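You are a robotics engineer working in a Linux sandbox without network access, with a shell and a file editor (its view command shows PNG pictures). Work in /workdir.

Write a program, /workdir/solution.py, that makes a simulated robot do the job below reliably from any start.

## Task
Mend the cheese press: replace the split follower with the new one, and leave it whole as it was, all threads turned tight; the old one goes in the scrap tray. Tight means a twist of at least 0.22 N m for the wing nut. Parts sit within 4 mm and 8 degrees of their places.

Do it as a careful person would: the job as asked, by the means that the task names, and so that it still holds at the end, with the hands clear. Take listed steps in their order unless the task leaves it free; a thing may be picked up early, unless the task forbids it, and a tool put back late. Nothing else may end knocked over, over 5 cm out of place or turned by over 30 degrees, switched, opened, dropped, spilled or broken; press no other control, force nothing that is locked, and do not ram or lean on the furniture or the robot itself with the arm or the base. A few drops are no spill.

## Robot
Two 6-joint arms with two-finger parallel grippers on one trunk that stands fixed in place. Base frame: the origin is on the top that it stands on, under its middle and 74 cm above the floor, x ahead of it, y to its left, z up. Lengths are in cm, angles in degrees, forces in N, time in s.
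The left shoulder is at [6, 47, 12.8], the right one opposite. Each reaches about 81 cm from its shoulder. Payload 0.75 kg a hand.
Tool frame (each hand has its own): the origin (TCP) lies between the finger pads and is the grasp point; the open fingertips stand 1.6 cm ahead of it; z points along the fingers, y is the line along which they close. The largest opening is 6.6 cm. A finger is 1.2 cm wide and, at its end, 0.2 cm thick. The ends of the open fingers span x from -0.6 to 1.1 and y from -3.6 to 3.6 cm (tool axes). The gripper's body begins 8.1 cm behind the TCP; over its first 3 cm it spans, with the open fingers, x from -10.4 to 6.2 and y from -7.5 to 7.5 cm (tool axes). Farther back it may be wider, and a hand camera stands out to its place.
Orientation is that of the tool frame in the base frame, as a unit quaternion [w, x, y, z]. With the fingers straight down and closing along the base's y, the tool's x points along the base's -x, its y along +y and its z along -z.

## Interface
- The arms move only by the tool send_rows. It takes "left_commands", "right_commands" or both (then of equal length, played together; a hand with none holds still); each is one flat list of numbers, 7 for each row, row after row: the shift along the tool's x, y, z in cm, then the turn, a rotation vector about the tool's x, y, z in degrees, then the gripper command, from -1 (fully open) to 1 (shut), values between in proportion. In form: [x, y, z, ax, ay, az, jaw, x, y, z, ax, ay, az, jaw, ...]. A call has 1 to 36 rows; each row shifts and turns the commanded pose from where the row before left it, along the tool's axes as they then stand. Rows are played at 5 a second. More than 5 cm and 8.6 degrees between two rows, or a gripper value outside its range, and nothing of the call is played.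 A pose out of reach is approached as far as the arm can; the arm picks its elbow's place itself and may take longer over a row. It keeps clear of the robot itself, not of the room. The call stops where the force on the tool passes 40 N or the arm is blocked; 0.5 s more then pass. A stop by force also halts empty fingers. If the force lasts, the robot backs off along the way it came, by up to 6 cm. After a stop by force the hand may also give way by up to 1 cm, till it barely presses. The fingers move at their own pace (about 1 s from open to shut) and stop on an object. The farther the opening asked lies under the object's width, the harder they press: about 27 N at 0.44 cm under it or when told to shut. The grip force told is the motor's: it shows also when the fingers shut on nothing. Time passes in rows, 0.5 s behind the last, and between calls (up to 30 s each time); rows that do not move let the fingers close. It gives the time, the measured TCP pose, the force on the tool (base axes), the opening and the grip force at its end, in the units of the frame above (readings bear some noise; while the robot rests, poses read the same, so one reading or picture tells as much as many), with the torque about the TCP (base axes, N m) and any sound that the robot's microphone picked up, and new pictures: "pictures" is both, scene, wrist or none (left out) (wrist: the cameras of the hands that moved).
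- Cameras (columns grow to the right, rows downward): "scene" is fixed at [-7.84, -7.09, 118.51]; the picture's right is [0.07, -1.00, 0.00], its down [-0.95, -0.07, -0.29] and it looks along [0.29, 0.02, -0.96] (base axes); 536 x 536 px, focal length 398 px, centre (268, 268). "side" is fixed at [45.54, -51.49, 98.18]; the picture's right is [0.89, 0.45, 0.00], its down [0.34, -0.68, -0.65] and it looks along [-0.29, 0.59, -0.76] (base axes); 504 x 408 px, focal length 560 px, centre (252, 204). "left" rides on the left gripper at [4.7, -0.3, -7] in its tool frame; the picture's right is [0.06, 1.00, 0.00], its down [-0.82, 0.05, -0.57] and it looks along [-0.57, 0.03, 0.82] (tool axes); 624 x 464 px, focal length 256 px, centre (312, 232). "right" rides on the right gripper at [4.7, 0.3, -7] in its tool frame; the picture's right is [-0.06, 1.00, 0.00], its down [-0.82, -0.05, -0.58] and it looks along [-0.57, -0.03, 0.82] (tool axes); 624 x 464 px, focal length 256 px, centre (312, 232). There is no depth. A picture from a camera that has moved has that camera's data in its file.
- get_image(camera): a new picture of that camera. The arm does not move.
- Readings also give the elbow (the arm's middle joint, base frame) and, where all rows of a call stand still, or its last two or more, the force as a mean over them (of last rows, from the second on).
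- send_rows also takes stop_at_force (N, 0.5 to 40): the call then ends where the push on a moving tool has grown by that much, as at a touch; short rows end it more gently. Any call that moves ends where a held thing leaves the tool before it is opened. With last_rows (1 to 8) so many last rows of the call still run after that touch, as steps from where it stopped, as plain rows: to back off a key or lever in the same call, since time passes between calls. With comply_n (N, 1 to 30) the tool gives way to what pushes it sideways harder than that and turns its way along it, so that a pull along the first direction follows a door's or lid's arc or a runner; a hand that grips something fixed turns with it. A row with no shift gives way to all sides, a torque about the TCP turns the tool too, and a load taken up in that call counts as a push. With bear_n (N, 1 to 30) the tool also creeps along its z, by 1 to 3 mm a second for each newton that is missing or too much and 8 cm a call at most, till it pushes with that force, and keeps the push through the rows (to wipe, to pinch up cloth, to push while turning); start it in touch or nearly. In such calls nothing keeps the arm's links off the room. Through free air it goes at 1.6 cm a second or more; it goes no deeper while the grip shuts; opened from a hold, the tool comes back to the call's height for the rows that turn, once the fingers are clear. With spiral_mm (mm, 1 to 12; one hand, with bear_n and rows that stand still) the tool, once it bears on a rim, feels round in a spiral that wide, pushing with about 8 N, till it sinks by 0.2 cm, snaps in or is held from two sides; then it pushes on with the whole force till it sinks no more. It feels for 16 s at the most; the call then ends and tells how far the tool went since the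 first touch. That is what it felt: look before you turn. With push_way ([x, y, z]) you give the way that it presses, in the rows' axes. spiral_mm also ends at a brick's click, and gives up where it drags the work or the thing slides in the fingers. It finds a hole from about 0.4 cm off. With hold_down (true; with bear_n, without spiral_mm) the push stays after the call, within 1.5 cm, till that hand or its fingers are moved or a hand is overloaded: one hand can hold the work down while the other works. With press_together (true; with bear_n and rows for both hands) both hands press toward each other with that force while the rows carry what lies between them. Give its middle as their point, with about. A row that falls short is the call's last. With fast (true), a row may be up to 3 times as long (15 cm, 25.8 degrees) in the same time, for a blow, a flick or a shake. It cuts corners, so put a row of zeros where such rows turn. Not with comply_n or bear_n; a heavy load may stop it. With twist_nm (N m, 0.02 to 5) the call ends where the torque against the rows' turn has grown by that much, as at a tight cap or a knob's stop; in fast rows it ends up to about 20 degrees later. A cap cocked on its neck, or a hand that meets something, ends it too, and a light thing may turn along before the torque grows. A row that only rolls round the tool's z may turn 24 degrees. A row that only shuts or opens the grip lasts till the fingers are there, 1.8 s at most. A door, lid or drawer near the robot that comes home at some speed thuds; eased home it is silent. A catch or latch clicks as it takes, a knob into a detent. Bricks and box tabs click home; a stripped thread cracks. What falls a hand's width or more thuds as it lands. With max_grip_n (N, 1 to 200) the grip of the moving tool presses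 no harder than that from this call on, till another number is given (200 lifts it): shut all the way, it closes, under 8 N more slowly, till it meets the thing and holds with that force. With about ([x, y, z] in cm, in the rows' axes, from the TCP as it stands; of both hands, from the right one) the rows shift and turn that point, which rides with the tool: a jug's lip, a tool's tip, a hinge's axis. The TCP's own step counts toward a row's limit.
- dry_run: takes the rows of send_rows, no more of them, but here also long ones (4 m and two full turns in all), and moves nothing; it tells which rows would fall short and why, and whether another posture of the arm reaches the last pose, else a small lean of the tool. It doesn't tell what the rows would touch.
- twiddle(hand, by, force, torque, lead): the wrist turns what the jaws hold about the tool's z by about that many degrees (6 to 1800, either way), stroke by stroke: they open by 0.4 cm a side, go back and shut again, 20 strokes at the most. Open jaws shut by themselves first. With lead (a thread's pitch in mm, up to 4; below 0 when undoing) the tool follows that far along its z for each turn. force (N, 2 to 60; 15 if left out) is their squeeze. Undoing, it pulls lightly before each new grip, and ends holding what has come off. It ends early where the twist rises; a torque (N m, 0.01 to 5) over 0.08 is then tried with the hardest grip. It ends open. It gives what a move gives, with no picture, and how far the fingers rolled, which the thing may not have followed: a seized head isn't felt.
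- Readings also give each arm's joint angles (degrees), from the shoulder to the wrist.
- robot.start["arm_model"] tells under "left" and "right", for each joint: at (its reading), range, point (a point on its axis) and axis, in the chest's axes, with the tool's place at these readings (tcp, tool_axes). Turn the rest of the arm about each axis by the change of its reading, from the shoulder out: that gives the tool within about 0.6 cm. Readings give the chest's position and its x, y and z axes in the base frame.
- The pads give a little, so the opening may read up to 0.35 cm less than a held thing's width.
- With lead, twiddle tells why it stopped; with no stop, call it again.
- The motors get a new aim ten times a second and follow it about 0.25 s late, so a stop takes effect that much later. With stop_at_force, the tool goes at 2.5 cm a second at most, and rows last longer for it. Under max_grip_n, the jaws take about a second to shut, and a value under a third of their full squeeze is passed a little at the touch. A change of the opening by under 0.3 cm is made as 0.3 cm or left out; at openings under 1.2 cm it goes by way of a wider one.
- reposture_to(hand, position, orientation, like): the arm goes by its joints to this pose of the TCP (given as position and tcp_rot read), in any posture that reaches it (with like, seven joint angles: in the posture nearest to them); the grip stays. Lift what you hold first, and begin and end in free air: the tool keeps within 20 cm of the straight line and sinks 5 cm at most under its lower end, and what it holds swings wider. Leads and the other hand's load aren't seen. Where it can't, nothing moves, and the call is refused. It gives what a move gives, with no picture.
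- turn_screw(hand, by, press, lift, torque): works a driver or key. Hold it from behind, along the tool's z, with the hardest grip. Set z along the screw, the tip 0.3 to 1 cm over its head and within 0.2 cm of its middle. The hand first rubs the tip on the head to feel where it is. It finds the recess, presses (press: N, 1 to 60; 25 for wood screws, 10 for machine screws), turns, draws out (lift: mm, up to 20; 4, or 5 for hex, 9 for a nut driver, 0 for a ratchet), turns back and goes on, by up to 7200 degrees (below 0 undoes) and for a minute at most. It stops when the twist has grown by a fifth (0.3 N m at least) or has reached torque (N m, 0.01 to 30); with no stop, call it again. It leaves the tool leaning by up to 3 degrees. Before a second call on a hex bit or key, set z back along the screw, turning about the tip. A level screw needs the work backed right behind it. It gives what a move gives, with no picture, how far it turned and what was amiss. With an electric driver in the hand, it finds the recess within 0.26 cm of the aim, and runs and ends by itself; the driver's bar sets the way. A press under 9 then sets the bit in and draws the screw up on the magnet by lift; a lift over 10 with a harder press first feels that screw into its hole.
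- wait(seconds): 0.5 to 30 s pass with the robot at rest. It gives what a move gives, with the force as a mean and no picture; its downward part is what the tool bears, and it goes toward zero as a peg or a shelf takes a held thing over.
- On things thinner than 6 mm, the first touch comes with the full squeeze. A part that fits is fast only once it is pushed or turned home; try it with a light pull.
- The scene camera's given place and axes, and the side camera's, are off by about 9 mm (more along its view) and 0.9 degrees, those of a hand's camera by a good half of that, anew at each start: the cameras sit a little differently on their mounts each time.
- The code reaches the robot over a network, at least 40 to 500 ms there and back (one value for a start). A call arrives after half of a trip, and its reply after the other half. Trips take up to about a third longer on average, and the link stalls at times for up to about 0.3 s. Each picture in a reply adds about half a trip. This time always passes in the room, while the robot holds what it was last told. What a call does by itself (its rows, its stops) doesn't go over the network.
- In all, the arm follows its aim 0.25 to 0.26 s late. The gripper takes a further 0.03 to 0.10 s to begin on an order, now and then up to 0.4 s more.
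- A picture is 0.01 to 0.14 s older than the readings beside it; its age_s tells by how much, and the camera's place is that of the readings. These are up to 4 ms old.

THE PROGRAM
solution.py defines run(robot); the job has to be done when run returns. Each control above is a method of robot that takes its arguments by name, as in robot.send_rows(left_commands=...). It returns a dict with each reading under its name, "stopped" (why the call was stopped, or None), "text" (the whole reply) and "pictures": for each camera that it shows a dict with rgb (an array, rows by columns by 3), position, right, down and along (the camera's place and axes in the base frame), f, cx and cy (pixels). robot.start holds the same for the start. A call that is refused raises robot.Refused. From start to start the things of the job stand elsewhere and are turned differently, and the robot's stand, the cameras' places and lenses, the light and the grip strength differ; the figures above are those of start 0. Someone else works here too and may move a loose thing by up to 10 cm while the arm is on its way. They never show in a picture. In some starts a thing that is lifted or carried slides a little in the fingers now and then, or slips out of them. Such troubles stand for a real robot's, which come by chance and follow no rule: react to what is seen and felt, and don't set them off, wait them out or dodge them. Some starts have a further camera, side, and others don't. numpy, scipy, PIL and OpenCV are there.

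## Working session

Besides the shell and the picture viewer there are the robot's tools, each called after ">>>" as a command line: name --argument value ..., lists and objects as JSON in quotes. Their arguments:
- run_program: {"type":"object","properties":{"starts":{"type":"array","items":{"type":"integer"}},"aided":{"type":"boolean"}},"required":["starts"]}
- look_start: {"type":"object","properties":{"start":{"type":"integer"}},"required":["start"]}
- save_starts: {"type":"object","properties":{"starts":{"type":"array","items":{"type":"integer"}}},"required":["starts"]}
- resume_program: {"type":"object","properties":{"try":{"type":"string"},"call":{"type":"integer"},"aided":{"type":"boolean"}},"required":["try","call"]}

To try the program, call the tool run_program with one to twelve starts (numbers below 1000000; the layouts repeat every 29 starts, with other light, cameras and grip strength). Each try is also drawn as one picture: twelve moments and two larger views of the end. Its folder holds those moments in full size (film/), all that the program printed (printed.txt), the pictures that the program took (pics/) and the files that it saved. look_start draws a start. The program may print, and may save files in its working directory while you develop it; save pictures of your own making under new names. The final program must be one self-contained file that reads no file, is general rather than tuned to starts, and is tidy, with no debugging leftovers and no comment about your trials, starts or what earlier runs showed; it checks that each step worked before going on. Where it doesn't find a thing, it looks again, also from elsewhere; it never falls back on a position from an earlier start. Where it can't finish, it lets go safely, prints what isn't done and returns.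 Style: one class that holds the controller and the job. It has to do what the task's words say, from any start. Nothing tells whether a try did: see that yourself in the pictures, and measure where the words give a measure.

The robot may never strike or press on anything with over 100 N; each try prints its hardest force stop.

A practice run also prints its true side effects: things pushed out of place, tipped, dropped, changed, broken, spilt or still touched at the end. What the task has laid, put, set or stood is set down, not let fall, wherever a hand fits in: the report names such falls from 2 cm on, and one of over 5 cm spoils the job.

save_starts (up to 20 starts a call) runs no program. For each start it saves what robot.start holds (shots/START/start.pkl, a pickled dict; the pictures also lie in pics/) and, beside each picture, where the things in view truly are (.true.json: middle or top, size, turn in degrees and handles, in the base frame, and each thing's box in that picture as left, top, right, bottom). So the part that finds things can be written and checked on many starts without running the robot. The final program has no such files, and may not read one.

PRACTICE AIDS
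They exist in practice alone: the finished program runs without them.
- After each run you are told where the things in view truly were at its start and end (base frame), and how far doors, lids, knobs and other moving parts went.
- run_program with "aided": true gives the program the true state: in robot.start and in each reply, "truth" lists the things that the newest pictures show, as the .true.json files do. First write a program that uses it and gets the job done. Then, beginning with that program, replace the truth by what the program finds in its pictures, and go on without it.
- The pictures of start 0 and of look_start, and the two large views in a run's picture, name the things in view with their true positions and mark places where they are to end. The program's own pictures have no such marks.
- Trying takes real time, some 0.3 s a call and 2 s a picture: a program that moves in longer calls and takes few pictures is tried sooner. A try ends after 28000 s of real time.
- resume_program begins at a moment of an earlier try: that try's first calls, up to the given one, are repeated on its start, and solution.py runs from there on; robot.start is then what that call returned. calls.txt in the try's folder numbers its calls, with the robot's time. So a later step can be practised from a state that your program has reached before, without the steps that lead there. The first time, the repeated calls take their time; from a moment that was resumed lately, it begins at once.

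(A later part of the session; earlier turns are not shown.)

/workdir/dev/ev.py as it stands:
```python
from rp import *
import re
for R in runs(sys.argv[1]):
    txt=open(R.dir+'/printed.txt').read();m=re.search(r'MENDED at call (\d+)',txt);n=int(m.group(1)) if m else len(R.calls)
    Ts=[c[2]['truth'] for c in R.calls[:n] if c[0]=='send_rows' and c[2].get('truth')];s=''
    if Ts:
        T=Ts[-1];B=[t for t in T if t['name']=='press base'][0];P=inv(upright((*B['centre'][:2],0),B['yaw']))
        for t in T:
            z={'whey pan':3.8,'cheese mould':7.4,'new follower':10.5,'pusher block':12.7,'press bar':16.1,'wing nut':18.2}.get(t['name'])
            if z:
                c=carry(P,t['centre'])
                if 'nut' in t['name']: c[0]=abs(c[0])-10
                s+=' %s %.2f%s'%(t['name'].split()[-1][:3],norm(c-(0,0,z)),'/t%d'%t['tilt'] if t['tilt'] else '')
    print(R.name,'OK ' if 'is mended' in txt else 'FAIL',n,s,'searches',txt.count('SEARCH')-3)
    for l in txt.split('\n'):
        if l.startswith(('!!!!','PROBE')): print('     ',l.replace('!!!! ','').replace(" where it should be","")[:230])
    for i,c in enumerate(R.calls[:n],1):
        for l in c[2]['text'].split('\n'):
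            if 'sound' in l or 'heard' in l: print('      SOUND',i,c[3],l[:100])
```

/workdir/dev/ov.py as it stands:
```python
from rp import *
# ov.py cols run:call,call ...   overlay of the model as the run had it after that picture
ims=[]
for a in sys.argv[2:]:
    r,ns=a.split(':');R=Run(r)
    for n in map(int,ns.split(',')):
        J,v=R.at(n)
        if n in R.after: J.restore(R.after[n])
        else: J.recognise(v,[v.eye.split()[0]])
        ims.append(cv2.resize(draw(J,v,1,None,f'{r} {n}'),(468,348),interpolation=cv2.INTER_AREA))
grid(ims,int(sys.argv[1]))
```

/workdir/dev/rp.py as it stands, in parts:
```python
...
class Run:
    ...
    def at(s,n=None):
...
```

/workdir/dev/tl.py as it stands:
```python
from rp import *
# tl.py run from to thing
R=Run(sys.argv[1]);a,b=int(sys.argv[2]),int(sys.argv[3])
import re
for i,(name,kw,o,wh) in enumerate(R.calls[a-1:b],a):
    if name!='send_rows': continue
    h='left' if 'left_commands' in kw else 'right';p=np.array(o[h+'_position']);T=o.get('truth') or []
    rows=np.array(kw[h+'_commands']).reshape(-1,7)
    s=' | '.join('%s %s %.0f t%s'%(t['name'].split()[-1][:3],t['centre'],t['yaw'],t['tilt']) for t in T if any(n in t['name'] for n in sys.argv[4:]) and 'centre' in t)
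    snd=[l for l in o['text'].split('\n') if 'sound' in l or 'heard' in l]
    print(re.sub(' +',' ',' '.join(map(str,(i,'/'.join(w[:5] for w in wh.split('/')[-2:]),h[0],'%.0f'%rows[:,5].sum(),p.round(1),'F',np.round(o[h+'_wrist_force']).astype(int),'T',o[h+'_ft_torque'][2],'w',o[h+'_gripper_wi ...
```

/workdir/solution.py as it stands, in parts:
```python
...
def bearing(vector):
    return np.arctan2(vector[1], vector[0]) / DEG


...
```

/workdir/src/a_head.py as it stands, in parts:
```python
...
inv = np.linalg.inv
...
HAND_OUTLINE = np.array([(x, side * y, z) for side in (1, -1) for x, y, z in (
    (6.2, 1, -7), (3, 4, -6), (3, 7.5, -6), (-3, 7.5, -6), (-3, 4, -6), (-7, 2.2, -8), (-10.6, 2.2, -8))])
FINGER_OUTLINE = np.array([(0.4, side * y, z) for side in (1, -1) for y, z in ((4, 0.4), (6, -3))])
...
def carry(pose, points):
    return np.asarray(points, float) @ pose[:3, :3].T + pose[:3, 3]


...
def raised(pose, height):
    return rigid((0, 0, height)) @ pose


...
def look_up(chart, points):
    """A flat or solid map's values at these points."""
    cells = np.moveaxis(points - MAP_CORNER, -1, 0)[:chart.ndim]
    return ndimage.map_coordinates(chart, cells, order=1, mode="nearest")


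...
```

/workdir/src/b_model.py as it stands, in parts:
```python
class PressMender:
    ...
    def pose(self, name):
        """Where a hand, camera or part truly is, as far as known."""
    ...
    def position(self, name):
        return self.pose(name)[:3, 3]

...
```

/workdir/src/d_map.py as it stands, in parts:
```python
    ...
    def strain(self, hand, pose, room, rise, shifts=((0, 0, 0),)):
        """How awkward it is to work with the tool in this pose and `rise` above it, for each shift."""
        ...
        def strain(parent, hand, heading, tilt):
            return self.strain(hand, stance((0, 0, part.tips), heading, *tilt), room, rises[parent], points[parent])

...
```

>>> run_program --starts '[87,89,93,94,95,98,102,103,104,105,106,107]' --aided true

```text
start 87: the program ran to its end; ended at 1191 s after 579 calls; force stops 0; side effects: none; picture: runs/021_start87/film.png
truly, at the start (base frame, cm): press base middle [10.6, 21.1, 9.3], turned 28.0 degrees; whey pan middle [10.6, 21.1, 3.8], turned 28.0 degrees; cheese mould middle [10.6, 21.1, 7.4], turned 28.0 degrees; new follower middle [25.0, -5.3, 1.6], turned -116.0 degrees; pusher block middle [10.6, 21.1, 12.7], turned 28.0 degrees; press bar middle [10.6, 21.1, 16.1], turned 28.0 degrees; wing nut middle [1.8, 16.3, 18.2], turned 28.0 degrees; wing nut middle [19.4, 25.8, 18.2], turned 28.0 degrees; split follower middle [10.6, 21.1, 10.5], turned 28.0 degrees; scrap top [4.0, -18.0, 0.4], turned 90.0 degrees
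truly, at the end (base frame, cm): press base middle [10.5, 21.3, 9.3], turned 28.0 degrees; whey pan middle [10.5, 21.3, 3.8], turned 28.0 degrees; cheese mould middle [10.5, 21.3, 7.4], turned 28.0 degrees; new follower middle [10.6, 21.4, 10.5], turned -161.0 degrees; pusher block middle [10.5, 21.2, 12.7], turned 29.0 degrees; press bar middle [10.6, 21.3, 16.1], turned 28.0 degrees; wing nut middle [1.7, 16.6, 18.2], turned 34.0 degrees; wing nut middle [19.3, 26.0, 18.2], turned 129.0 degrees; split follower middle [3.9, -18.0, 2.0], turned 164.0 degrees; scrap top [4.0, -18.0, 0.4], turned 90.0 degrees

start 89: the program ran to its end; ended at 1400 s after 634 calls; force stops 6, the hardest at 66 N; side effects: none; picture: runs/021_start89/film.png
truly, at the start (base frame, cm): press base middle [19.0, 5.5, 9.3], turned 103.0 degrees; whey pan middle [19.0, 5.5, 3.8], turned 103.0 degrees; cheese mould middle [19.0, 5.5, 7.4], turned 103.0 degrees; new follower middle [31.2, -20.5, 1.6], turned 18.0 degrees; pusher block middle [19.0, 5.5, 12.7], turned 103.0 degrees; press bar middle [19.0, 5.5, 16.1], turned 103.0 degrees; wing nut middle [21.2, -4.2, 18.2], turned 103.0 degrees; wing nut middle [16.7, 15.2, 18.2], turned 103.0 degrees; split follower middle [19.0, 5.5, 10.5], turned 103.0 degrees; scrap top [9.0, -23.0, 0.4], turned 90.0 degrees; scrap tray middle [9.0, -23.0, 1.3], turned 90.0 degrees
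truly, at the end (base frame, cm): press base middle [19.0, 5.6, 9.3], turned 103.0 degrees; whey pan middle [19.0, 5.6, 3.8], turned 103.0 degrees; cheese mould middle [19.0, 5.5, 7.4], turned 103.0 degrees; new follower middle [18.9, 5.7, 10.5], turned 49.0 degrees; pusher block middle [18.9, 5.9, 12.7], turned 91.0 degrees; press bar middle [19.0, 5.5, 16.1], turned 102.0 degrees; wing nut middle [21.3, -4.2, 18.2], turned -42.0 degrees; wing nut middle [16.8, 15.3, 18.2], turned -102.0 degrees; split follower middle [8.9, -23.1, 2.0], turned 120.0 degrees; scrap top [9.0, -23.0, 0.4], turned 90.0 degrees; scrap tray middle [9.0, -23.0, 1.3], turned 90.0 degrees

start 93: the program ran to its end; ended at 1056 s after 578 calls; force stops 0; side effects: none; picture: runs/021_start93/film.png
truly, at the start (base frame, cm): press base middle [17.7, 16.9, 9.3], turned 68.0 degrees; whey pan middle [17.7, 16.9, 3.8], turned 68.0 degrees; cheese mould middle [17.7, 16.9, 7.4], turned 68.0 degrees; new follower middle [29.3, -27.5, 1.6], turned 134.0 degrees; pusher block middle [17.7, 16.9, 12.7], turned 68.0 degrees; press bar middle [17.7, 16.9, 16.1], turned 68.0 degrees; wing nut middle [13.9, 7.6, 18.2], turned 68.0 degrees; wing nut middle [21.5, 26.2, 18.2], turned 68.0 degrees; split follower middle [17.7, 16.9, 10.5], turned 68.0 degrees; scrap top [9.0, -23.0, 0.4], turned 90.0 degrees
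truly, at the end (base frame, cm): press base middle [17.6, 17.1, 9.3], turned 68.0 degrees; whey pan middle [17.6, 17.1, 3.8], turned 68.0 degrees; cheese mould middle [17.5, 17.1, 7.4], turned 68.0 degrees; new follower middle [17.6, 17.1, 10.5], turned 45.0 degrees; pusher block middle [17.6, 17.1, 12.7], turned 109.0 degrees; press bar middle [17.7, 17.0, 16.1], turned 68.0 degrees; wing nut middle [13.8, 7.8, 18.2], turned -123.0 degrees; wing nut middle [21.3, 26.3, 18.2], turned 128.0 degrees; split follower middle [9.1, -23.2, 2.0], turned 110.0 degrees; scrap top [9.0, -23.0, 0.4], turned 90.0 degrees; scrap tray middle [9.0, -23.0, 1.3], turned 90.0 degrees

start 94: the program ran to its end; ended at 1157 s after 591 calls; force stops 0; side effects: none; picture: runs/021_start94/film.png
truly, at the start (base frame, cm): press base middle [12.0, 20.8, 9.3], turned 48.0 degrees; whey pan middle [12.0, 20.8, 3.8], turned 48.0 degrees; cheese mould middle [12.0, 20.8, 7.4], turned 48.0 degrees; new follower middle [23.5, -6.5, 1.6], turned 6.0 degrees; pusher block middle [12.0, 20.8, 12.7], turned 48.0 degrees; press bar middle [12.0, 20.8, 16.1], turned 48.0 degrees; wing nut middle [5.3, 13.4, 18.2], turned 48.0 degrees; wing nut middle [18.7, 28.2, 18.2], turned 48.0 degrees; split follower middle [12.0, 20.8, 10.5], turned 48.0 degrees; scrap top [4.0, -18.0, 0.4], turned 90.0 degrees
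truly, at the end (base frame, cm): press base middle [12.0, 20.9, 9.3], turned 48.0 degrees; whey pan middle [12.0, 20.9, 3.8], turned 48.0 degrees; cheese mould middle [12.0, 20.9, 7.4], turned 48.0 degrees; new follower middle [12.0, 20.9, 10.5], turned -10.0 degrees; pusher block middle [12.0, 20.9, 12.7], turned 90.0 degrees; press bar middle [12.0, 20.9, 16.1], turned 47.0 degrees; wing nut middle [5.3, 13.6, 18.2], turned -122.0 degrees; wing nut middle [18.8, 28.3, 18.2], turned 126.0 degrees; split follower middle [3.9, -18.8, 2.0], turned 121.0 degrees; scrap top [4.0, -18.0, 0.4], turned 90.0 degrees

start 95: the program ran to its end; ended at 1200 s after 567 calls; force stops 0; side effects: none; picture: runs/021_start95/film.png
truly, at the start (base frame, cm): press base middle [9.8, 20.5, 9.3], turned 26.0 degrees; whey pan middle [9.8, 20.5, 3.8], turned 26.0 degrees; cheese mould middle [9.8, 20.5, 7.4], turned 26.0 degrees; new follower middle [20.4, -2.0, 1.6], turned 10.0 degrees; pusher block middle [9.8, 20.5, 12.7], turned 26.0 degrees; press bar middle [9.8, 20.5, 16.1], turned 26.0 degrees; wing nut middle [0.7, 16.2, 18.2], turned 26.0 degrees; wing nut middle [18.8, 24.8, 18.2], turned 26.0 degrees; split follower middle [9.8, 20.5, 10.5], turned 26.0 degrees; scrap top [4.0, -18.0, 0.4], turned 90.0 degrees
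truly, at the end (base frame, cm): press base middle [9.8, 20.6, 9.3], turned 26.0 degrees; whey pan middle [9.8, 20.6, 3.8], turned 26.0 degrees; cheese mould middle [9.8, 20.6, 7.4], turned 26.0 degrees; new follower middle [9.8, 20.6, 10.5], turned -66.0 degrees; pusher block middle [9.9, 20.6, 12.7], turned 31.0 degrees; press bar middle [9.8, 20.5, 16.1], turned 26.0 degrees; wing nut middle [0.8, 16.3, 18.2], turned 104.0 degrees; wing nut middle [18.8, 25.0, 18.2], turned 112.0 degrees; split follower middle [3.0, -19.6, 2.0], turned 121.0 degrees; scrap top [4.0, -18.0, 0.4], turned 90.0 degrees

start 98: the program ran to its end; ended at 1039 s after 565 calls; force stops 0; side effects: none; picture: runs/021_start98/film.png
truly, at the start (base frame, cm): press base middle [12.2, 21.6, 9.3], turned 125.0 degrees; whey pan middle [12.2, 21.6, 3.8], turned 125.0 degrees; cheese mould middle [12.2, 21.6, 7.4], turned 125.0 degrees; new follower middle [14.4, -2.1, 1.6], turned 178.0 degrees; pusher block middle [12.2, 21.6, 12.7], turned 125.0 degrees; press bar middle [12.2, 21.6, 16.1], turned 125.0 degrees; wing nut middle [17.9, 13.4, 18.2], turned 125.0 degrees; wing nut middle [6.5, 29.8, 18.2], turned 125.0 degrees; split follower middle [12.2, 21.6, 10.5], turned 125.0 degrees; scrap top [4.0, -18.0, 0.4], turned 90.0 degrees
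truly, at the end (base frame, cm): press base middle [12.2, 21.7, 9.3], turned 125.0 degrees; whey pan middle [12.1, 21.6, 3.8], turned 125.0 degrees; cheese mould middle [12.1, 21.6, 7.4], turned 125.0 degrees; new follower middle [12.0, 21.7, 10.5], turned 117.0 degrees; pusher block middle [12.1, 21.7, 12.7], turned 151.0 degrees; press bar middle [12.1, 21.8, 16.1], turned 125.0 degrees; wing nut middle [17.9, 13.5, 18.2], turned -76.0 degrees; wing nut middle [6.4, 29.9, 18.2], turned -144.0 degrees; split follower middle [4.0, -18.0, 2.0], turned 120.0 degrees; scrap top [4.0, -18.0, 0.4], turned 90.0 degrees

start 102: the program ran to its end; ended at 1174 s after 615 calls; force stops 0; side effects: none; picture: runs/021_start102/film.png
truly, at the start (base frame, cm): press base middle [11.2, 22.1, 9.3], turned 158.0 degrees; whey pan middle [11.2, 22.1, 3.8], turned 158.0 degrees; cheese mould middle [11.2, 22.1, 7.4], turned 158.0 degrees; new follower middle [25.2, -22.9, 1.6], turned -75.0 degrees; pusher block middle [11.2, 22.1, 12.7], turned 158.0 degrees; press bar middle [11.2, 22.1, 16.1], turned 158.0 degrees; wing nut middle [20.5, 18.4, 18.2], turned 158.0 degrees; wing nut middle [2.0, 25.9, 18.2], turned 158.0 degrees; split follower middle [11.2, 22.1, 10.5], turned 158.0 degrees; scrap top [4.0, -18.0, 0.4], turned 90.0 degrees
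truly, at the end (base frame, cm): press base middle [11.3, 22.3, 9.3], turned 159.0 degrees; whey pan middle [11.3, 22.3, 3.8], turned 159.0 degrees; cheese mould middle [11.3, 22.3, 7.4], turned 158.0 degrees; new follower middle [11.3, 22.3, 10.5], turned -90.0 degrees; pusher block middle [11.4, 22.2, 12.7], turned 149.0 degrees; press bar middle [11.3, 22.3, 16.1], turned 159.0 degrees; wing nut middle [20.7, 18.7, 18.2], turned -69.0 degrees; wing nut middle [2.0, 26.0, 18.2], turned -133.0 degrees; split follower middle [4.0, -18.8, 2.0], turned -167.0 degrees; scrap top [4.0, -18.0, 0.4], turned 90.0 degrees

start 103: the program ran to its end; ended at 1168 s after 597 calls; force stops 0; side effects: none; picture: runs/021_start103/film.png
truly, at the start (base frame, cm): press base middle [16.1, 21.6, 9.3], turned 80.0 degrees; whey pan middle [16.1, 21.6, 3.8], turned 80.0 degrees; cheese mould middle [16.1, 21.6, 7.4], turned 80.0 degrees; new follower middle [29.3, -25.3, 1.6], turned 151.0 degrees; pusher block middle [16.1, 21.6, 12.7], turned 80.0 degrees; press bar middle [16.1, 21.6, 16.1], turned 80.0 degrees; wing nut middle [14.4, 11.8, 18.2], turned 80.0 degrees; wing nut middle [17.8, 31.5, 18.2], turned 80.0 degrees; split follower middle [16.1, 21.6, 10.5], turned 80.0 degrees; scrap top [9.0, -23.0, 0.4], turned 90.0 degrees
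truly, at the end (base frame, cm): press base middle [16.1, 21.7, 9.3], turned 80.0 degrees; whey pan middle [16.1, 21.7, 3.8], turned 80.0 degrees; cheese mould middle [16.1, 21.7, 7.4], turned 80.0 degrees; new follower middle [16.1, 21.7, 10.5], turned 122.0 degrees; pusher block middle [16.1, 21.7, 12.7], turned 91.0 degrees; press bar middle [16.1, 21.8, 16.1], turned 80.0 degrees; wing nut middle [14.4, 11.9, 18.2], turned -109.0 degrees; wing nut middle [17.7, 31.6, 18.2], turned 128.0 degrees; split follower middle [10.2, -23.3, 2.0], turned 150.0 degrees; scrap top [9.0, -23.0, 0.4], turned 90.0 degrees; scrap tray middle [9.0, -23.0, 1.3], turned 90.0 degrees

start 104: the program ran to its end; ended at 1217 s after 409 calls; force stops 0; side effects: cp block on the floor; picture: runs/021_start104/film.png
truly, at the start (base frame, cm): press base middle [19.6, 8.3, 9.3], turned 77.0 degrees; whey pan middle [19.6, 8.3, 3.8], turned 77.0 degrees; cheese mould middle [19.6, 8.3, 7.4], turned 77.0 degrees; new follower middle [25.0, -16.5, 1.6], turned 36.0 degrees; pusher block middle [19.6, 8.3, 12.7], turned 77.0 degrees; press bar middle [19.6, 8.3, 16.1], turned 77.0 degrees; wing nut middle [17.3, -1.4, 18.2], turned 77.0 degrees; wing nut middle [21.8, 18.0, 18.2], turned 77.0 degrees; split follower middle [19.6, 8.3, 10.5], turned 77.0 degrees; scrap top [4.0, -18.0, 0.4], turned 90.0 degrees; scrap tray middle [4.0, -18.0, 1.3], turned 90.0 degrees
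truly, at the end (base frame, cm): press base middle [19.6, 8.3, 9.3], turned 77.0 degrees; whey pan middle [19.6, 8.3, 3.8], turned 77.0 degrees; cheese mould middle [19.6, 8.3, 7.4], turned 77.0 degrees; new follower middle [19.6, 8.5, 10.5], turned 22.0 degrees; pusher block middle [80.2, 119.4, -71.6], turned 155.0 degrees; press bar middle [3.6, 22.2, 0.9], turned 46.0 degrees; wing nut middle [19.7, -28.1, 1.2], turned -120.0 degrees; wing nut middle [21.6, 32.1, 1.2], turned 133.0 degrees; split follower middle [3.9, -18.4, 2.0], turned 135.0 degrees; scrap top [4.0, -18.0, 0.4], turned 90.0 degrees

start 105: the program ran to its end; ended at 1044 s after 590 calls; force stops 0; side effects: none; picture: runs/021_start105/film.png
truly, at the start (base frame, cm): press base middle [22.8, 19.4, 9.3], turned 104.0 degrees; whey pan middle [22.8, 19.4, 3.8], turned 104.0 degrees; cheese mould middle [22.8, 19.4, 7.4], turned 104.0 degrees; new follower middle [26.9, -7.9, 1.6], turned 86.0 degrees; pusher block middle [22.8, 19.4, 12.7], turned 104.0 degrees; press bar middle [22.8, 19.4, 16.1], turned 104.0 degrees; wing nut middle [25.2, 9.7, 18.2], turned 104.0 degrees; wing nut middle [20.4, 29.1, 18.2], turned 104.0 degrees; split follower middle [22.8, 19.4, 10.5], turned 104.0 degrees; scrap top [9.0, -18.0, 0.4], turned 90.0 degrees
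truly, at the end (base frame, cm): press base middle [22.8, 19.4, 9.3], turned 104.0 degrees; whey pan middle [22.8, 19.4, 3.8], turned 104.0 degrees; cheese mould middle [22.8, 19.4, 7.4], turned 104.0 degrees; new follower middle [22.7, 19.4, 10.5], turned 118.0 degrees; pusher block middle [22.7, 19.4, 12.7], turned 166.0 degrees; press bar middle [22.8, 19.4, 16.1], turned 104.0 degrees; wing nut middle [25.2, 9.7, 18.2], turned -56.0 degrees; wing nut middle [20.3, 29.1, 18.2], turned -111.0 degrees; split follower middle [8.3, -17.7, 2.0], turned -121.0 degrees; scrap top [9.0, -18.0, 0.4], turned 90.0 degrees

start 106: the program ran to its end; ended at 1192 s after 584 calls; force stops 0; side effects: none; picture: runs/021_start106/film.png
truly, at the start (base frame, cm): press base middle [9.9, 21.2, 9.3], turned 127.0 degrees; whey pan middle [9.9, 21.2, 3.8], turned 127.0 degrees; cheese mould middle [9.9, 21.2, 7.4], turned 127.0 degrees; new follower middle [23.7, -4.3, 1.6], turned -56.0 degrees; pusher block middle [9.9, 21.2, 12.7], turned 127.0 degrees; press bar middle [9.9, 21.2, 16.1], turned 127.0 degrees; wing nut middle [15.9, 13.2, 18.2], turned 127.0 degrees; wing nut middle [4.0, 29.2, 18.2], turned 127.0 degrees; split follower middle [9.9, 21.2, 10.5], turned 127.0 degrees; scrap top [4.0, -18.0, 0.4], turned 90.0 degrees
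truly, at the end (base frame, cm): press base middle [9.9, 21.3, 9.3], turned 127.0 degrees; whey pan middle [9.9, 21.2, 3.8], turned 127.0 degrees; cheese mould middle [9.9, 21.2, 7.4], turned 127.0 degrees; new follower middle [10.0, 21.2, 10.5], turned 5.0 degrees; pusher block middle [9.9, 21.1, 12.7], turned 134.0 degrees; press bar middle [9.9, 21.2, 16.1], turned 127.0 degrees; wing nut middle [15.9, 13.2, 18.2], turned -73.0 degrees; wing nut middle [4.0, 29.3, 18.2], turned -133.0 degrees; split follower middle [4.0, -18.0, 2.0], turned 180.0 degrees; scrap top [4.0, -18.0, 0.4], turned 90.0 degrees

start 107: the program ran to its end; ended at 1069 s after 617 calls; force stops 0; side effects: none; picture: runs/021_start107/film.png
truly, at the start (base frame, cm): press base middle [15.8, 20.2, 9.3], turned 108.0 degrees; whey pan middle [15.8, 20.2, 3.8], turned 108.0 degrees; cheese mould middle [15.8, 20.2, 7.4], turned 108.0 degrees; new follower middle [20.1, -14.4, 1.6], turned -85.0 degrees; pusher block middle [15.8, 20.2, 12.7], turned 108.0 degrees; press bar middle [15.8, 20.2, 16.1], turned 108.0 degrees; wing nut middle [18.9, 10.7, 18.2], turned 108.0 degrees; wing nut middle [12.6, 29.7, 18.2], turned 108.0 degrees; split follower middle [15.8, 20.2, 10.5], turned 108.0 degrees; scrap top [4.0, -18.0, 0.4], turned 90.0 degrees
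truly, at the end (base frame, cm): press base middle [15.8, 20.2, 9.3], turned 108.0 degrees; whey pan middle [15.8, 20.2, 3.8], turned 108.0 degrees; cheese mould middle [15.8, 20.2, 7.4], turned 109.0 degrees; new follower middle [15.8, 20.2, 10.5], turned 174.0 degrees; pusher block middle [15.7, 20.2, 12.7], turned 105.0 degrees; press bar middle [15.9, 20.1, 16.1], turned 108.0 degrees; wing nut middle [19.0, 10.7, 18.2], turned -73.0 degrees; wing nut middle [12.6, 29.7, 18.2], turned -106.0 degrees; split follower middle [3.9, -18.1, 2.0], turned 105.0 degrees; scrap top [4.0, -18.0, 0.4], turned 90.0 degrees
```

```bash
cd /workdir/dev; export OMP_NUM_THREADS=1; python3 ev.py '021*'; grep -E "^TAKE|^!!!!|STOP" ../runs/021_start89/printed.txt | grep -v stroke | cut -c1-200; grep -E "^TAKE|^!!!!|STOP" ../runs/021_start104/printed.txt | grep -v stroke | cut -c1-200
```

```text
021_start87 OK  579  pan 0.00 mou 0.00 fol 0.14 blo 0.10 bar 0.10 nut 0.03 nut 0.03 searches 9
021_start89 OK  634  pan 0.00 mou 0.10 fol 0.14 blo 0.32 bar 0.10 nut 0.08 nut 0.07 searches 10
      Setback 362 the first nut isn't seen
      Setback 374 the right hand met something
      Setback 382 the right hand met something
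      Setback 390 the right hand met something
021_start93 OK  578  pan 0.00 mou 0.10 fol 0.00 blo 0.00 bar 0.14 nut 0.06 nut 0.09 searches 6
021_start94 OK  591  pan 0.00 mou 0.00 fol 0.00 blo 0.00 bar 0.00 nut 0.13 nut 0.11 searches 8
      Setback 262 the split follower isn't seen
021_start95 OK  567  pan 0.00 mou 0.00 fol 0.00 blo 0.10 bar 0.10 nut 0.08 nut 0.02 searches 7
021_start98 OK  565  pan 0.14 mou 0.14 fol 0.20 blo 0.10 bar 0.14 nut 0.04 nut 0.06 searches 8
021_start102 OK  615  pan 0.00 mou 0.00 fol 0.00 blo 0.14 bar 0.00 nut 0.07 nut 0.12 searches 3
021_start103 OK  597  pan 0.00 mou 0.00 fol 0.00 blo 0.00 bar 0.10 nut 0.06 nut 0.15 searches 6
021_start104 FAIL 409  pan 0.00 mou 0.00 fol 0.20 blo 152.06/t90 bar 26.08 nut 31.70 nut 22.06 searches 118
      Setback 314 the block slipped out of the fingers
      Setback 336 the block isn't seen
      Setback 370 the block isn't seen
      Setback 377 the block isn't seen
      Setback 384 the block isn't seen
      Setback 406 the block isn't seen
      Unfinished 406 the block isn't seen
      SOUND 315 back_off/grip heard: thud, thud, thud
021_start105 OK  590  pan 0.00 mou 0.00 fol 0.10 blo 0.10 bar 0.00 nut 0.02 nut 0.08 searches 11
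      Setback 368 the first nut isn't seen
021_start106 OK  584  pan 0.10 mou 0.10 fol 0.14 blo 0.20 bar 0.10 nut 0.12 nut 0.12 searches 6
021_start107 OK  617  pan 0.00 mou 0.00 fol 0.00 blo 0.10 bar 0.14 nut 0.11 nut 0.11 searches 3
TAKE 98 first nut ('right', 0, 0) (0, 0) to None [ 32. -10.   0.] tilt 0
TAKE 191 second nut ('left', 0, 0) (0, 0) to None [19. 29.  0.] tilt 0
TAKE 211 bar ('left', 0, 0) (0, 0) to None [29. 25.  0.] tilt 0
TAKE 232 block ('left', 30, 0) (0, 0) to None [11. 25.  0.] tilt 0
TAKE 252 split follower ('right', 150, 7) (7, 0) to tray [0.  0.  0.4] tilt 0
TAKE 273 new follower ('right', 45, 7) (7, 0) to base [-0. -0.  9.] tilt 0
TAKE 304 block ('left', 30, 0) (0, 0) to base [ 0.   0.  10.2] tilt 0
TAKE 329 bar ('left', 0, 0) (0, 0) to base [-0.   0.  15.2] tilt 0
TAKE 358 first nut ('right', 0, 0) (0, 0) to base [10.    0.   17.75] tilt 0
!!!! Setback 362 the first nut isn't seen where it should be
TAKE 368 first nut ('right', 0, 0) (0, 0) to base [10.    0.   17.75] tilt 0
372 t835 bring/take/move r 5 [ 24.84 -10.27  10.25] F [-3.4 -6.8 -2. ] Tz 0.02 w 4.35 STOP stopped in row 3 (right hand): the force on the tool passed its limit at 57 N (the readings are from after th
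374 t838 bring/take/settle/move r 8 [25.18 -9.91 10.09] F [-2.1 -4.7 -0.4] Tz 0.17 w 4.35 STOP stopped in row 4 (right hand): the force on the tool passed its limit at 66 N (the readings are from afte
!!!! Setback 374 the right hand met something
TAKE 376 first nut ('right', 0, 0) (0, 0) to base [10.   -0.   17.75] tilt 0
380 t853 bring/take/move r 5 [24.97 -9.97 10.38] F [-4.1 -9.  -2.1] Tz -0.02 w 4.39 STOP stopped in row 3 (right hand): the force on the tool passed its limit at 64 N (the readings are from after the
382 t856 bring/take/settle/move r 8 [25.34 -9.51 10.14] F [-1.9 -2.6 -0.3] Tz 0.11 w 4.39 STOP stopped in row 4 (right hand): the force on the tool passed its limit at 65 N (the readings are from afte
!!!! Setback 382 the right hand met something
TAKE 384 first nut ('right', 180, 7) (7, 0) to base [10.    0.   17.75] tilt 0
388 t876 bring/take/move r 5 [ 24.6  -10.39  10.29] F [-3.1 -4.6 -1.4] Tz -0.03 w 4.39 STOP stopped in row 3 (right hand): the force on the tool passed its limit at 48 N (the readings are from after t
390 t879 bring/take/settle/move r 8 [ 24.92 -10.02   9.93] F [-4.8 -8.6 -2.4] Tz -0.11 w 4.39 STOP stopped in row 4 (right hand): the force on the tool passed its limit at 48 N (the readings are from 
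!!!! Setback 390 the right hand met something
TAKE 392 first nut ('right', 180, -31) (-31, 0) to base [10.    0.   17.75] tilt 0
TAKE 505 second nut ('left', 0, 0) (0, 0) to base [-10.     0.    17.75] tilt 0
TAKE 91 first nut ('left', 180, 0) (0, 0) to None [22. 32.  0.] tilt 0
TAKE 185 second nut ('right', 0, 0) (0, 0) to None [ 20. -28.   0.] tilt 0
TAKE 206 bar ('left', 180, 0) (0, 0) to None [ 4. 22.  0.] tilt 0
TAKE 228 block ('left', 210, 0) (0, 0) to None [26. 40.  0.] tilt 0
TAKE 248 split follower ('right', 330, 14) (14, 0) to tray [0.  0.  0.4] tilt 0
TAKE 270 new follower ('right', 60, 14) (14, 0) to base [0. 0. 9.] tilt 0
TAKE 304 block ('left', 255, 0) (0, 0) to base [ 0.   0.  10.2] tilt 0
314 t678 put/insert/reach/travel l 31 [25.92 40.22 14.75] F [ 0.2 -0.2  0.2] Tz -0.01 w 0.0 STOP stopped in row 4 (left hand): the held thing left the tool; the commanded pose is now the measured one
!!!! Setback 314 the block slipped out of the fingers
TAKE 334 block ('left', 180, -31) (-31, 0) to None [26. 40.  0.] tilt 90
!!!! Setback 336 the block isn't seen where it should be
TAKE 368 block ('left', 180, -31) (-31, 0) to None [26. 40.  0.] tilt 90
!!!! Setback 370 the block isn't seen where it should be
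TAKE 375 block ('left', 180, 0) (0, 0) to None [26. 40.  0.] tilt 90
!!!! Setback 377 the block isn't seen where it should be
TAKE 382 block ('left', 180, 31) (-31, 0) to None [26. 40.  0.] tilt 90
!!!! Setback 384 the block isn't seen where it should be
TAKE 403 block ('left', 270, 0) (0, 0) to None [26. 40.  0.] tilt 90
!!!! Setback 406 the block isn't seen where it should be
!!!! Unfinished 406 the block isn't seen where it should be
```

```bash
cd /workdir/dev; export OMP_NUM_THREADS=1; cat > q.py <<'E'
from rp import *
R=Run('021*89')
for n in (373,381,389,397):
    try: J,v=R.at(n)
    except Exception as e: print(n,e); continue
    P=J.pose('right');B=inv(P)@J.pose('bar')
    print(n,'nut',J.position('first nut'),'bar corners in tool',carry(B,[(12.2,1.6,1.8),(12.2,-1.6,1.8),(10,0,3.3)]).round(1).tolist())
    room=J.room('first nut');G=raised(P,1.9-P[2,3]);print(look_up(room,carry(G,HAND_OUTLINE)).round(1),look_up(room,carry(G,FINGER_OUTLINE)).round(1),J.strain('right',G,room,6))
E
python3 q.py; python3 tl.py '021*104' 308 318 'block' | cut -c1-190; python3 ov.py 3 '021*89:371,373,389' '021*104:306,312'; cat ../runs/021_start104/calls.txt | sed -n 312,316p | cut -c1-200
```

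```text
373 nut [ 24.39 -11.01   0.  ] bar corners in tool [[-1.0, 4.6, -6.4], [2.1, 5.5, -6.5], [-0.1, 7.2, -7.8]]
[5.9 1.6 1.6 1.4 2.3 6.7 8.4 6.4 7.6 7.4 7.7 7.9 8.7 9.7] [0.9 0.  1.3 4.6] [124.37]
381 nut [ 24.41 -11.01   0.  ] bar corners in tool [[-0.8, 4.5, -6.2], [2.2, 5.4, -6.3], [0.0, 7.1, -7.6]]
[5.7 1.4 1.5 1.6 2.4 6.8 8.5 6.5 7.5 7.3 7.6 7.8 8.6 9.7] [0.6 0.  1.3 4.5] [124.52]
389 nut [ 24.35 -10.99   0.  ] bar corners in tool [[0.7, -4.8, -6.3], [-2.4, -5.7, -6.0], [-0.3, -7.4, -7.6]]
[6.6 7.4 7.2 7.6 7.8 8.  7.5 5.8 2.7 1.7 1.3 2.5 6.4 8.2] [1.2 4.5 0.7 0. ] [134.1]
397 nut [ 24.44 -10.98   0.  ] bar corners in tool [[8.7, -4.9, -9.7], [6.1, -5.6, -11.3], [8.6, -7.4, -11.5]]
[6.1 8.6 8.6 5.3 4.1 2.7 1.4 4.1 1.6 0.5 2.5 3.6 4.6 3.2] [1.8 4.7 1.2 0.4] [136.31]
308 take/move l 0 [26.1 40.2 7.4] F [0 0 0] T 0.06 w 6.6 | blo [25.5 40.0 2.5] 91 t0 
310 settl/move l -0 [26.1 40. 4.6] F [-3 0 2] T -0.04 w 6.6 | blo [25.5 40.0 2.5] 91 t0 
311 take/grip l 0 [26.1 40.1 4.6] F [-1 1 2] T -0.05 w 4.65 | blo [25.6 40.0 2.5] 91 t0 
313 rise/move l -0 [26. 40.1 6.4] F [0 -1 -2] T -0.01 w 4.65 | blo [25.4 40.1 4.3] 91 t0 
314 reach/trave l 60 [25.9 40.2 14.8] F [0 0 0] T -0.01 w 0.0 | blo [34.7 31.1 1.7] 170 t82 stopped in row 4 (left hand): the held thing left the tool; the commanded pose is now the 
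315 back_/grip l 0 [25.9 40.2 14.8] F [0 -1 0] T -0.01 w 6.6 | blo [80.2 119.4 -71.6] 155 t90 heard: thud thud thud
316 rise/move l -0 [25.9 40.2 18.6] F [0 2 -3] T 0.01 w 6.6 | blo [80.2 119.4 -71.6] 155 t90 
317 reach/trave l 0 [22.2 41.3 14.6] F [0 -1 2] T 0.02 w 6.6 | blo [80.2 119.4 -71.6] 155 t90 
312 672.6 s get_image
313 675.4 s send_rows
314 678.1 s send_rows
315 680.2 s send_rows
316 682.2 s send_rowsTraceback (most recent call last):
  File "/workdir/dev/ov.py", line 7, in <module>
    J,v=R.at(n)
        ~~~~^^^
  File "/workdir/dev/rp.py", line 17, in at
    sn=s.snaps[-1] if n is None else [x for x in s.snaps if x[0]==n][0]
                                     ~~~~~~~~~~~~~~~~~~~~~~~~~~~~~~~^^^
IndexError: list index out of range
```

View /tmp/a.png

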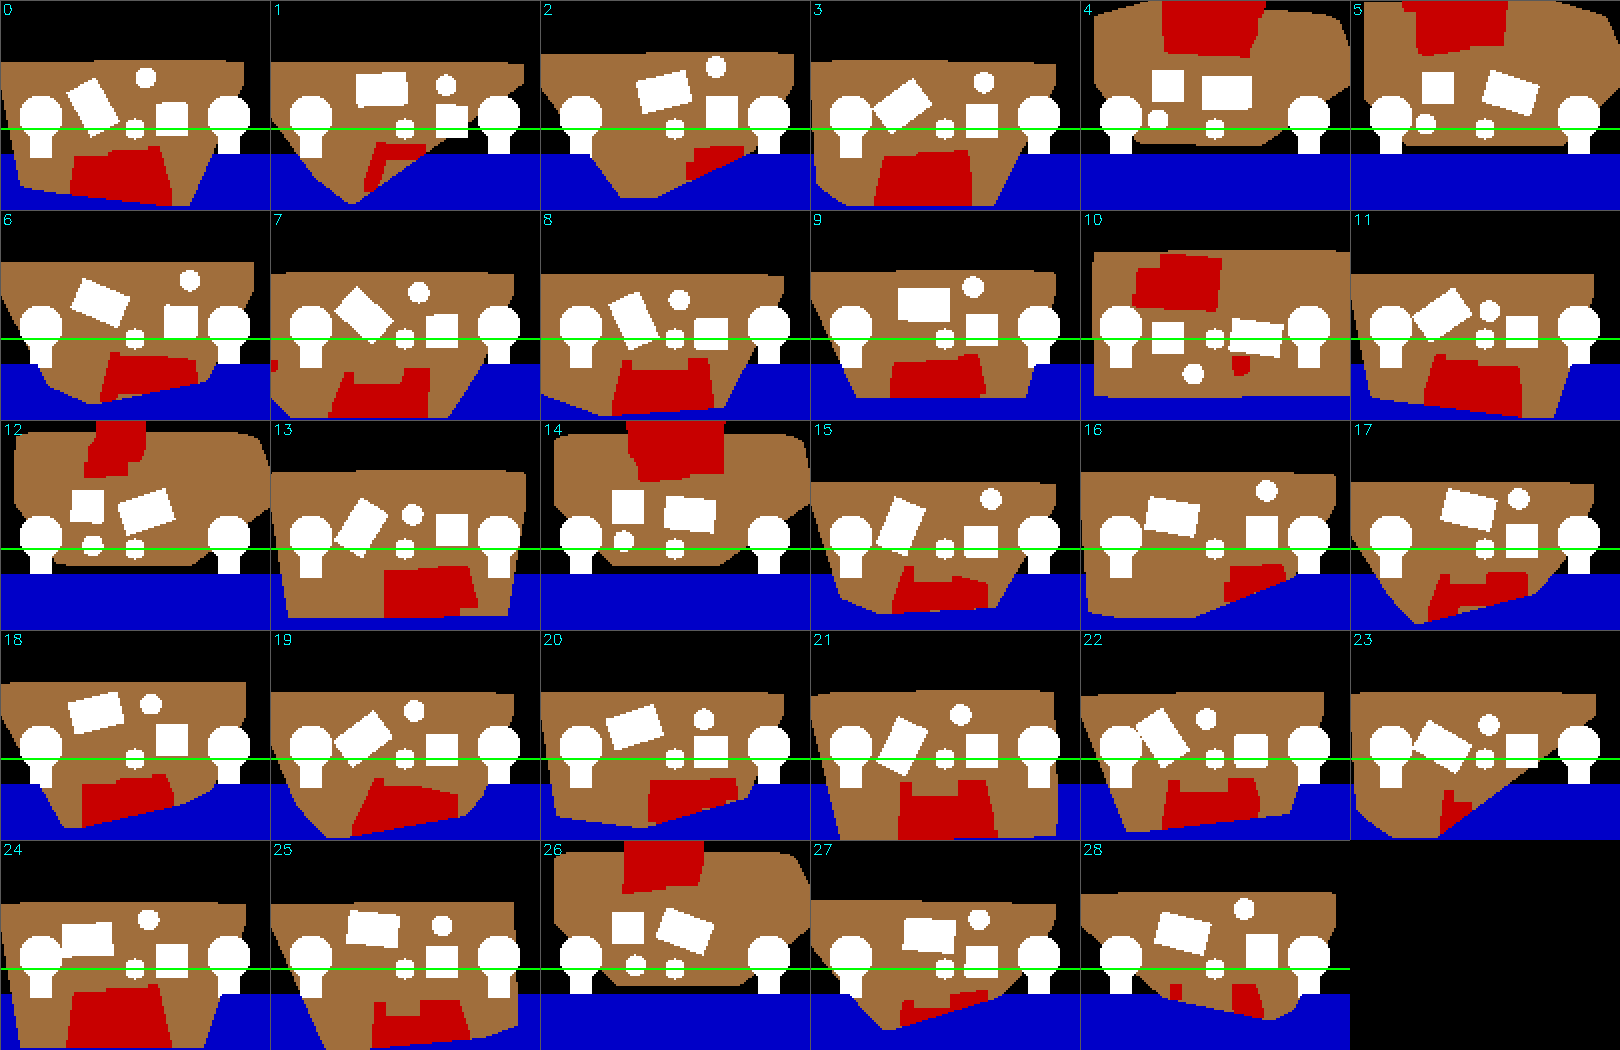

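```bash
cd /workdir/dev; export OMP_NUM_THREADS=1; cat > mkres.py <<'E'
"""mkres.py run call jaw-opening [max_grip]: a program that replays one logged call with another grip"""
from rp import *
R=Run(sys.argv[1]);n=int(sys.argv[2]);name,kw,o,wh=R.calls[n-1];h='left' if 'left_commands' in kw else 'right'
rows=np.array(kw[h+'_commands']).reshape(-1,7);rows[:,6]=1-2*float(sys.argv[3])/6.6
opt={'max_grip_n':float(sys.argv[4])} if len(sys.argv)>4 else {}
open('/workdir/solution.py','w').write(f'''
def run(robot):
    def show(o):
        print(o["clock"],o["{h}_position"],o["{h}_gripper_width"],o["{h}_finger_force"],o["stopped"],[(t["name"],t["centre"],t["tilt"]) for t in o.get("truth",[]) if t["name"] in ("pusher block","press bar")])
    show(robot.send_rows({h}_commands={rows.ravel().tolist()},**{opt}))
    for _ in range(2): show(robot.wait(seconds=0.5))
''')
w,x,y,z=R.calls[n-2][2][h+'_tcp_rot'];print('tool x bearing',bearing(Rotation.from_quat([x,y,z,w]).as_matrix()[:,0]));print(rows[:8])
E
python3 mkres.py '020*32' 332 0 | head -1; python3 mkres.py '021*104' 314 4.2
```

```text
tool x bearing 175.52826901823678
tool x bearing 166.7984606949728
[[-0.07  0.07 -2.56 -0.06 -0.65 -0.22 -0.27]
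 [ 0.05  0.07 -2.28 -0.09 -0.01 -0.08 -0.27]
 [ 0.05  0.06 -2.28 -0.04 -0.   -0.1  -0.27]
 [ 0.05  0.05 -2.28 -0.03 -0.   -0.1  -0.27]
 [ 0.05  0.05 -2.27 -0.02 -0.   -0.1  -0.27]
 [ 0.05  0.05 -2.27 -0.01 -0.   -0.09 -0.27]
 [ 0.05  0.05 -2.27 -0.    0.   -0.09 -0.27]
 [-0.23  0.   -1.79 -0.16  1.31 -0.07 -0.27]]
```

>>> resume_program --try "021_start104" --call 313 --aided true

```text
start 104: the program ran to its end; ended at 680 s after 3 calls; force stops 0; side effects: none; picture: runs/022_start104/film.png
truly, at the start (base frame, cm): press base middle [19.6, 8.3, 9.3], turned 77.0 degrees; whey pan middle [19.6, 8.3, 3.8], turned 77.0 degrees; cheese mould middle [19.6, 8.3, 7.4], turned 77.0 degrees; new follower middle [25.0, -16.5, 1.6], turned 36.0 degrees; pusher block middle [19.6, 8.3, 12.7], turned 77.0 degrees; press bar middle [19.6, 8.3, 16.1], turned 77.0 degrees; wing nut middle [17.3, -1.4, 18.2], turned 77.0 degrees; wing nut middle [21.8, 18.0, 18.2], turned 77.0 degrees; split follower middle [19.6, 8.3, 10.5], turned 77.0 degrees; scrap top [4.0, -18.0, 0.4], turned 90.0 degrees; scrap tray middle [4.0, -18.0, 1.3], turned 90.0 degrees
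truly, at the end (base frame, cm): press base middle [19.6, 8.3, 9.3], turned 77.0 degrees; whey pan middle [19.6, 8.3, 3.8], turned 77.0 degrees; cheese mould middle [19.6, 8.3, 7.4], turned 77.0 degrees; new follower middle [19.6, 8.5, 10.5], turned 22.0 degrees; pusher block middle [25.7, 45.1, 2.4], turned -2.0 degrees; press bar middle [3.6, 22.2, 0.9], turned 46.0 degrees; wing nut middle [19.7, -28.1, 1.2], turned -120.0 degrees; wing nut middle [21.6, 32.3, 1.2], turned 136.0 degrees; split follower middle [3.9, -18.4, 2.0], turned 135.0 degrees; scrap top [4.0, -18.0, 0.4], turned 90.0 degrees
677.5 [25.93, 40.24, 14.77] 4.19 0.1 stopped in row 4 (left hand): the held thing left the tool; the commanded pose is now the measured one [('pusher block', [25.7, 45.1, 2.4], 90), ('press bar', [3.6, 22.2, 0.9], 0)]
678.8 [25.93, 40.24, 14.77] 4.19 0.2 None [('pusher block', [25.7, 45.1, 2.4], 90), ('press bar', [3.6, 22.2, 0.9], 0)]
680.1 [25.93, 40.24, 14.77] 4.19 0.0 None [('pusher block', [25.7, 45.1, 2.4], 90), ('press bar', [3.6, 22.2, 0.9], 0)]
```

```bash
cd /workdir/dev; export OMP_NUM_THREADS=1; python3 mkres.py '021*104' 314 4.2 10 >/dev/null
```

```text
(no output)
```

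>>> resume_program --try "021_start104" --call 313 --aided true

```text
start 104: the program ran to its end; ended at 680 s after 3 calls; force stops 0; side effects: none; picture: runs/023_start104/film.png
truly, at the start (base frame, cm): press base middle [19.6, 8.3, 9.3], turned 77.0 degrees; whey pan middle [19.6, 8.3, 3.8], turned 77.0 degrees; cheese mould middle [19.6, 8.3, 7.4], turned 77.0 degrees; new follower middle [25.0, -16.5, 1.6], turned 36.0 degrees; pusher block middle [19.6, 8.3, 12.7], turned 77.0 degrees; press bar middle [19.6, 8.3, 16.1], turned 77.0 degrees; wing nut middle [17.3, -1.4, 18.2], turned 77.0 degrees; wing nut middle [21.8, 18.0, 18.2], turned 77.0 degrees; split follower middle [19.6, 8.3, 10.5], turned 77.0 degrees; scrap top [4.0, -18.0, 0.4], turned 90.0 degrees; scrap tray middle [4.0, -18.0, 1.3], turned 90.0 degrees
truly, at the end (base frame, cm): press base middle [19.6, 8.3, 9.3], turned 77.0 degrees; whey pan middle [19.6, 8.3, 3.8], turned 77.0 degrees; cheese mould middle [19.6, 8.3, 7.4], turned 77.0 degrees; new follower middle [19.6, 8.5, 10.5], turned 22.0 degrees; pusher block middle [28.2, 44.8, 2.4], turned 149.0 degrees; press bar middle [3.6, 22.2, 0.9], turned 46.0 degrees; wing nut middle [19.7, -28.1, 1.2], turned -120.0 degrees; wing nut middle [21.6, 32.3, 1.2], turned 136.0 degrees; split follower middle [3.9, -18.4, 2.0], turned 135.0 degrees; scrap top [4.0, -18.0, 0.4], turned 90.0 degrees
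677.5 [25.9, 40.25, 14.77] 4.19 0.1 stopped in row 4 (left hand): the held thing left the tool; the commanded pose is now the measured one [('pusher block', [28.2, 44.8, 2.4], 90), ('press bar', [3.6, 22.2, 0.9], 0)]
678.8 [25.9, 40.25, 14.77] 4.19 0.2 None [('pusher block', [28.2, 44.8, 2.4], 90), ('press bar', [3.6, 22.2, 0.9], 0)]
680.1 [25.91, 40.25, 14.77] 4.19 0.1 None [('pusher block', [28.2, 44.8, 2.4], 90), ('press bar', [3.6, 22.2, 0.9], 0)]
```

```bash
cd /workdir/dev; export OMP_NUM_THREADS=1; python3 mkres.py '021*104' 314 3.6 >/dev/null
```

```text
(no output)
```

>>> resume_program --try "021_start104" --call 313 --aided true

```text
start 104: the program ran to its end; ended at 680 s after 3 calls; force stops 0; side effects: cp block is still touched; picture: runs/024_start104/film.png
truly, at the start (base frame, cm): press base middle [19.6, 8.3, 9.3], turned 77.0 degrees; whey pan middle [19.6, 8.3, 3.8], turned 77.0 degrees; cheese mould middle [19.6, 8.3, 7.4], turned 77.0 degrees; new follower middle [25.0, -16.5, 1.6], turned 36.0 degrees; pusher block middle [19.6, 8.3, 12.7], turned 77.0 degrees; press bar middle [19.6, 8.3, 16.1], turned 77.0 degrees; wing nut middle [17.3, -1.4, 18.2], turned 77.0 degrees; wing nut middle [21.8, 18.0, 18.2], turned 77.0 degrees; split follower middle [19.6, 8.3, 10.5], turned 77.0 degrees; scrap top [4.0, -18.0, 0.4], turned 90.0 degrees; scrap tray middle [4.0, -18.0, 1.3], turned 90.0 degrees
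truly, at the end (base frame, cm): press base middle [19.6, 8.3, 9.3], turned 77.0 degrees; whey pan middle [19.6, 8.3, 3.8], turned 77.0 degrees; cheese mould middle [19.6, 8.3, 7.4], turned 77.0 degrees; new follower middle [19.6, 8.5, 10.5], turned 22.0 degrees; pusher block middle [16.9, 39.1, 2.4], turned -36.0 degrees; press bar middle [3.6, 22.2, 0.9], turned 46.0 degrees; wing nut middle [19.7, -28.1, 1.2], turned -120.0 degrees; wing nut middle [21.5, 32.1, 1.2], turned 144.0 degrees; split follower middle [3.9, -18.4, 2.0], turned 135.0 degrees; scrap top [4.0, -18.0, 0.4], turned 90.0 degrees
677.5 [25.91, 40.25, 14.75] 3.66 0.1 stopped in row 4 (left hand): the held thing left the tool; the commanded pose is now the measured one [('pusher block', [16.9, 39.1, 2.4], 90), ('press bar', [3.6, 22.2, 0.9], 0)]
678.8 [25.91, 40.25, 14.75] 3.66 0.2 None [('pusher block', [16.9, 39.1, 2.4], 90), ('press bar', [3.6, 22.2, 0.9], 0)]
680.1 [25.91, 40.25, 14.75] 3.66 0.0 None [('pusher block', [16.9, 39.1, 2.4], 90), ('press bar', [3.6, 22.2, 0.9], 0)]
```

```bash
cd /workdir/dev; export OMP_NUM_THREADS=1; sed -i 's/^opt=/rows[0,:6]+=np.random.normal(size=6)*[.1,.1,.1,.3,.3,1]\nopt=/' mkres.py; python3 mkres.py '021*104' 314 0 >/dev/null
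```

```text
(no output)
```

>>> resume_program --try "021_start104" --call 313 --aided true

```text
start 104: the program ran to its end; ended at 680 s after 3 calls; force stops 0; side effects: none; picture: runs/025_start104/film.png
truly, at the start (base frame, cm): press base middle [19.6, 8.3, 9.3], turned 77.0 degrees; whey pan middle [19.6, 8.3, 3.8], turned 77.0 degrees; cheese mould middle [19.6, 8.3, 7.4], turned 77.0 degrees; new follower middle [25.0, -16.5, 1.6], turned 36.0 degrees; pusher block middle [19.6, 8.3, 12.7], turned 77.0 degrees; press bar middle [19.6, 8.3, 16.1], turned 77.0 degrees; wing nut middle [17.3, -1.4, 18.2], turned 77.0 degrees; wing nut middle [21.8, 18.0, 18.2], turned 77.0 degrees; split follower middle [19.6, 8.3, 10.5], turned 77.0 degrees; scrap top [4.0, -18.0, 0.4], turned 90.0 degrees; scrap tray middle [4.0, -18.0, 1.3], turned 90.0 degrees
truly, at the end (base frame, cm): press base middle [19.6, 8.3, 9.3], turned 77.0 degrees; whey pan middle [19.6, 8.3, 3.8], turned 77.0 degrees; cheese mould middle [19.6, 8.3, 7.4], turned 77.0 degrees; new follower middle [19.6, 8.5, 10.5], turned 22.0 degrees; pusher block middle [27.3, 46.1, 2.4], turned 161.0 degrees; press bar middle [3.6, 22.2, 0.9], turned 46.0 degrees; wing nut middle [19.7, -28.1, 1.2], turned -120.0 degrees; wing nut middle [21.6, 32.3, 1.2], turned 136.0 degrees; split follower middle [3.9, -18.4, 2.0], turned 135.0 degrees; scrap top [4.0, -18.0, 0.4], turned 90.0 degrees
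677.5 [25.89, 40.24, 14.85] 0.0 24.6 stopped in row 4 (left hand): the held thing left the tool; the commanded pose is now the measured one [('pusher block', [27.3, 46.1, 2.4], 90), ('press bar', [3.6, 22.2, 0.9], 0)]
678.8 [25.89, 40.24, 14.85] 0.0 25.6 None [('pusher block', [27.3, 46.1, 2.4], 90), ('press bar', [3.6, 22.2, 0.9], 0)]
680.1 [25.89, 40.24, 14.85] 0.0 25.0 None [('pusher block', [27.3, 46.1, 2.4], 90), ('press bar', [3.6, 22.2, 0.9], 0)]
```

```bash
cd /workdir/dev; export OMP_NUM_THREADS=1; python3 mkres.py '021*104' 314 0 >/dev/null
```

```text
(no output)
```

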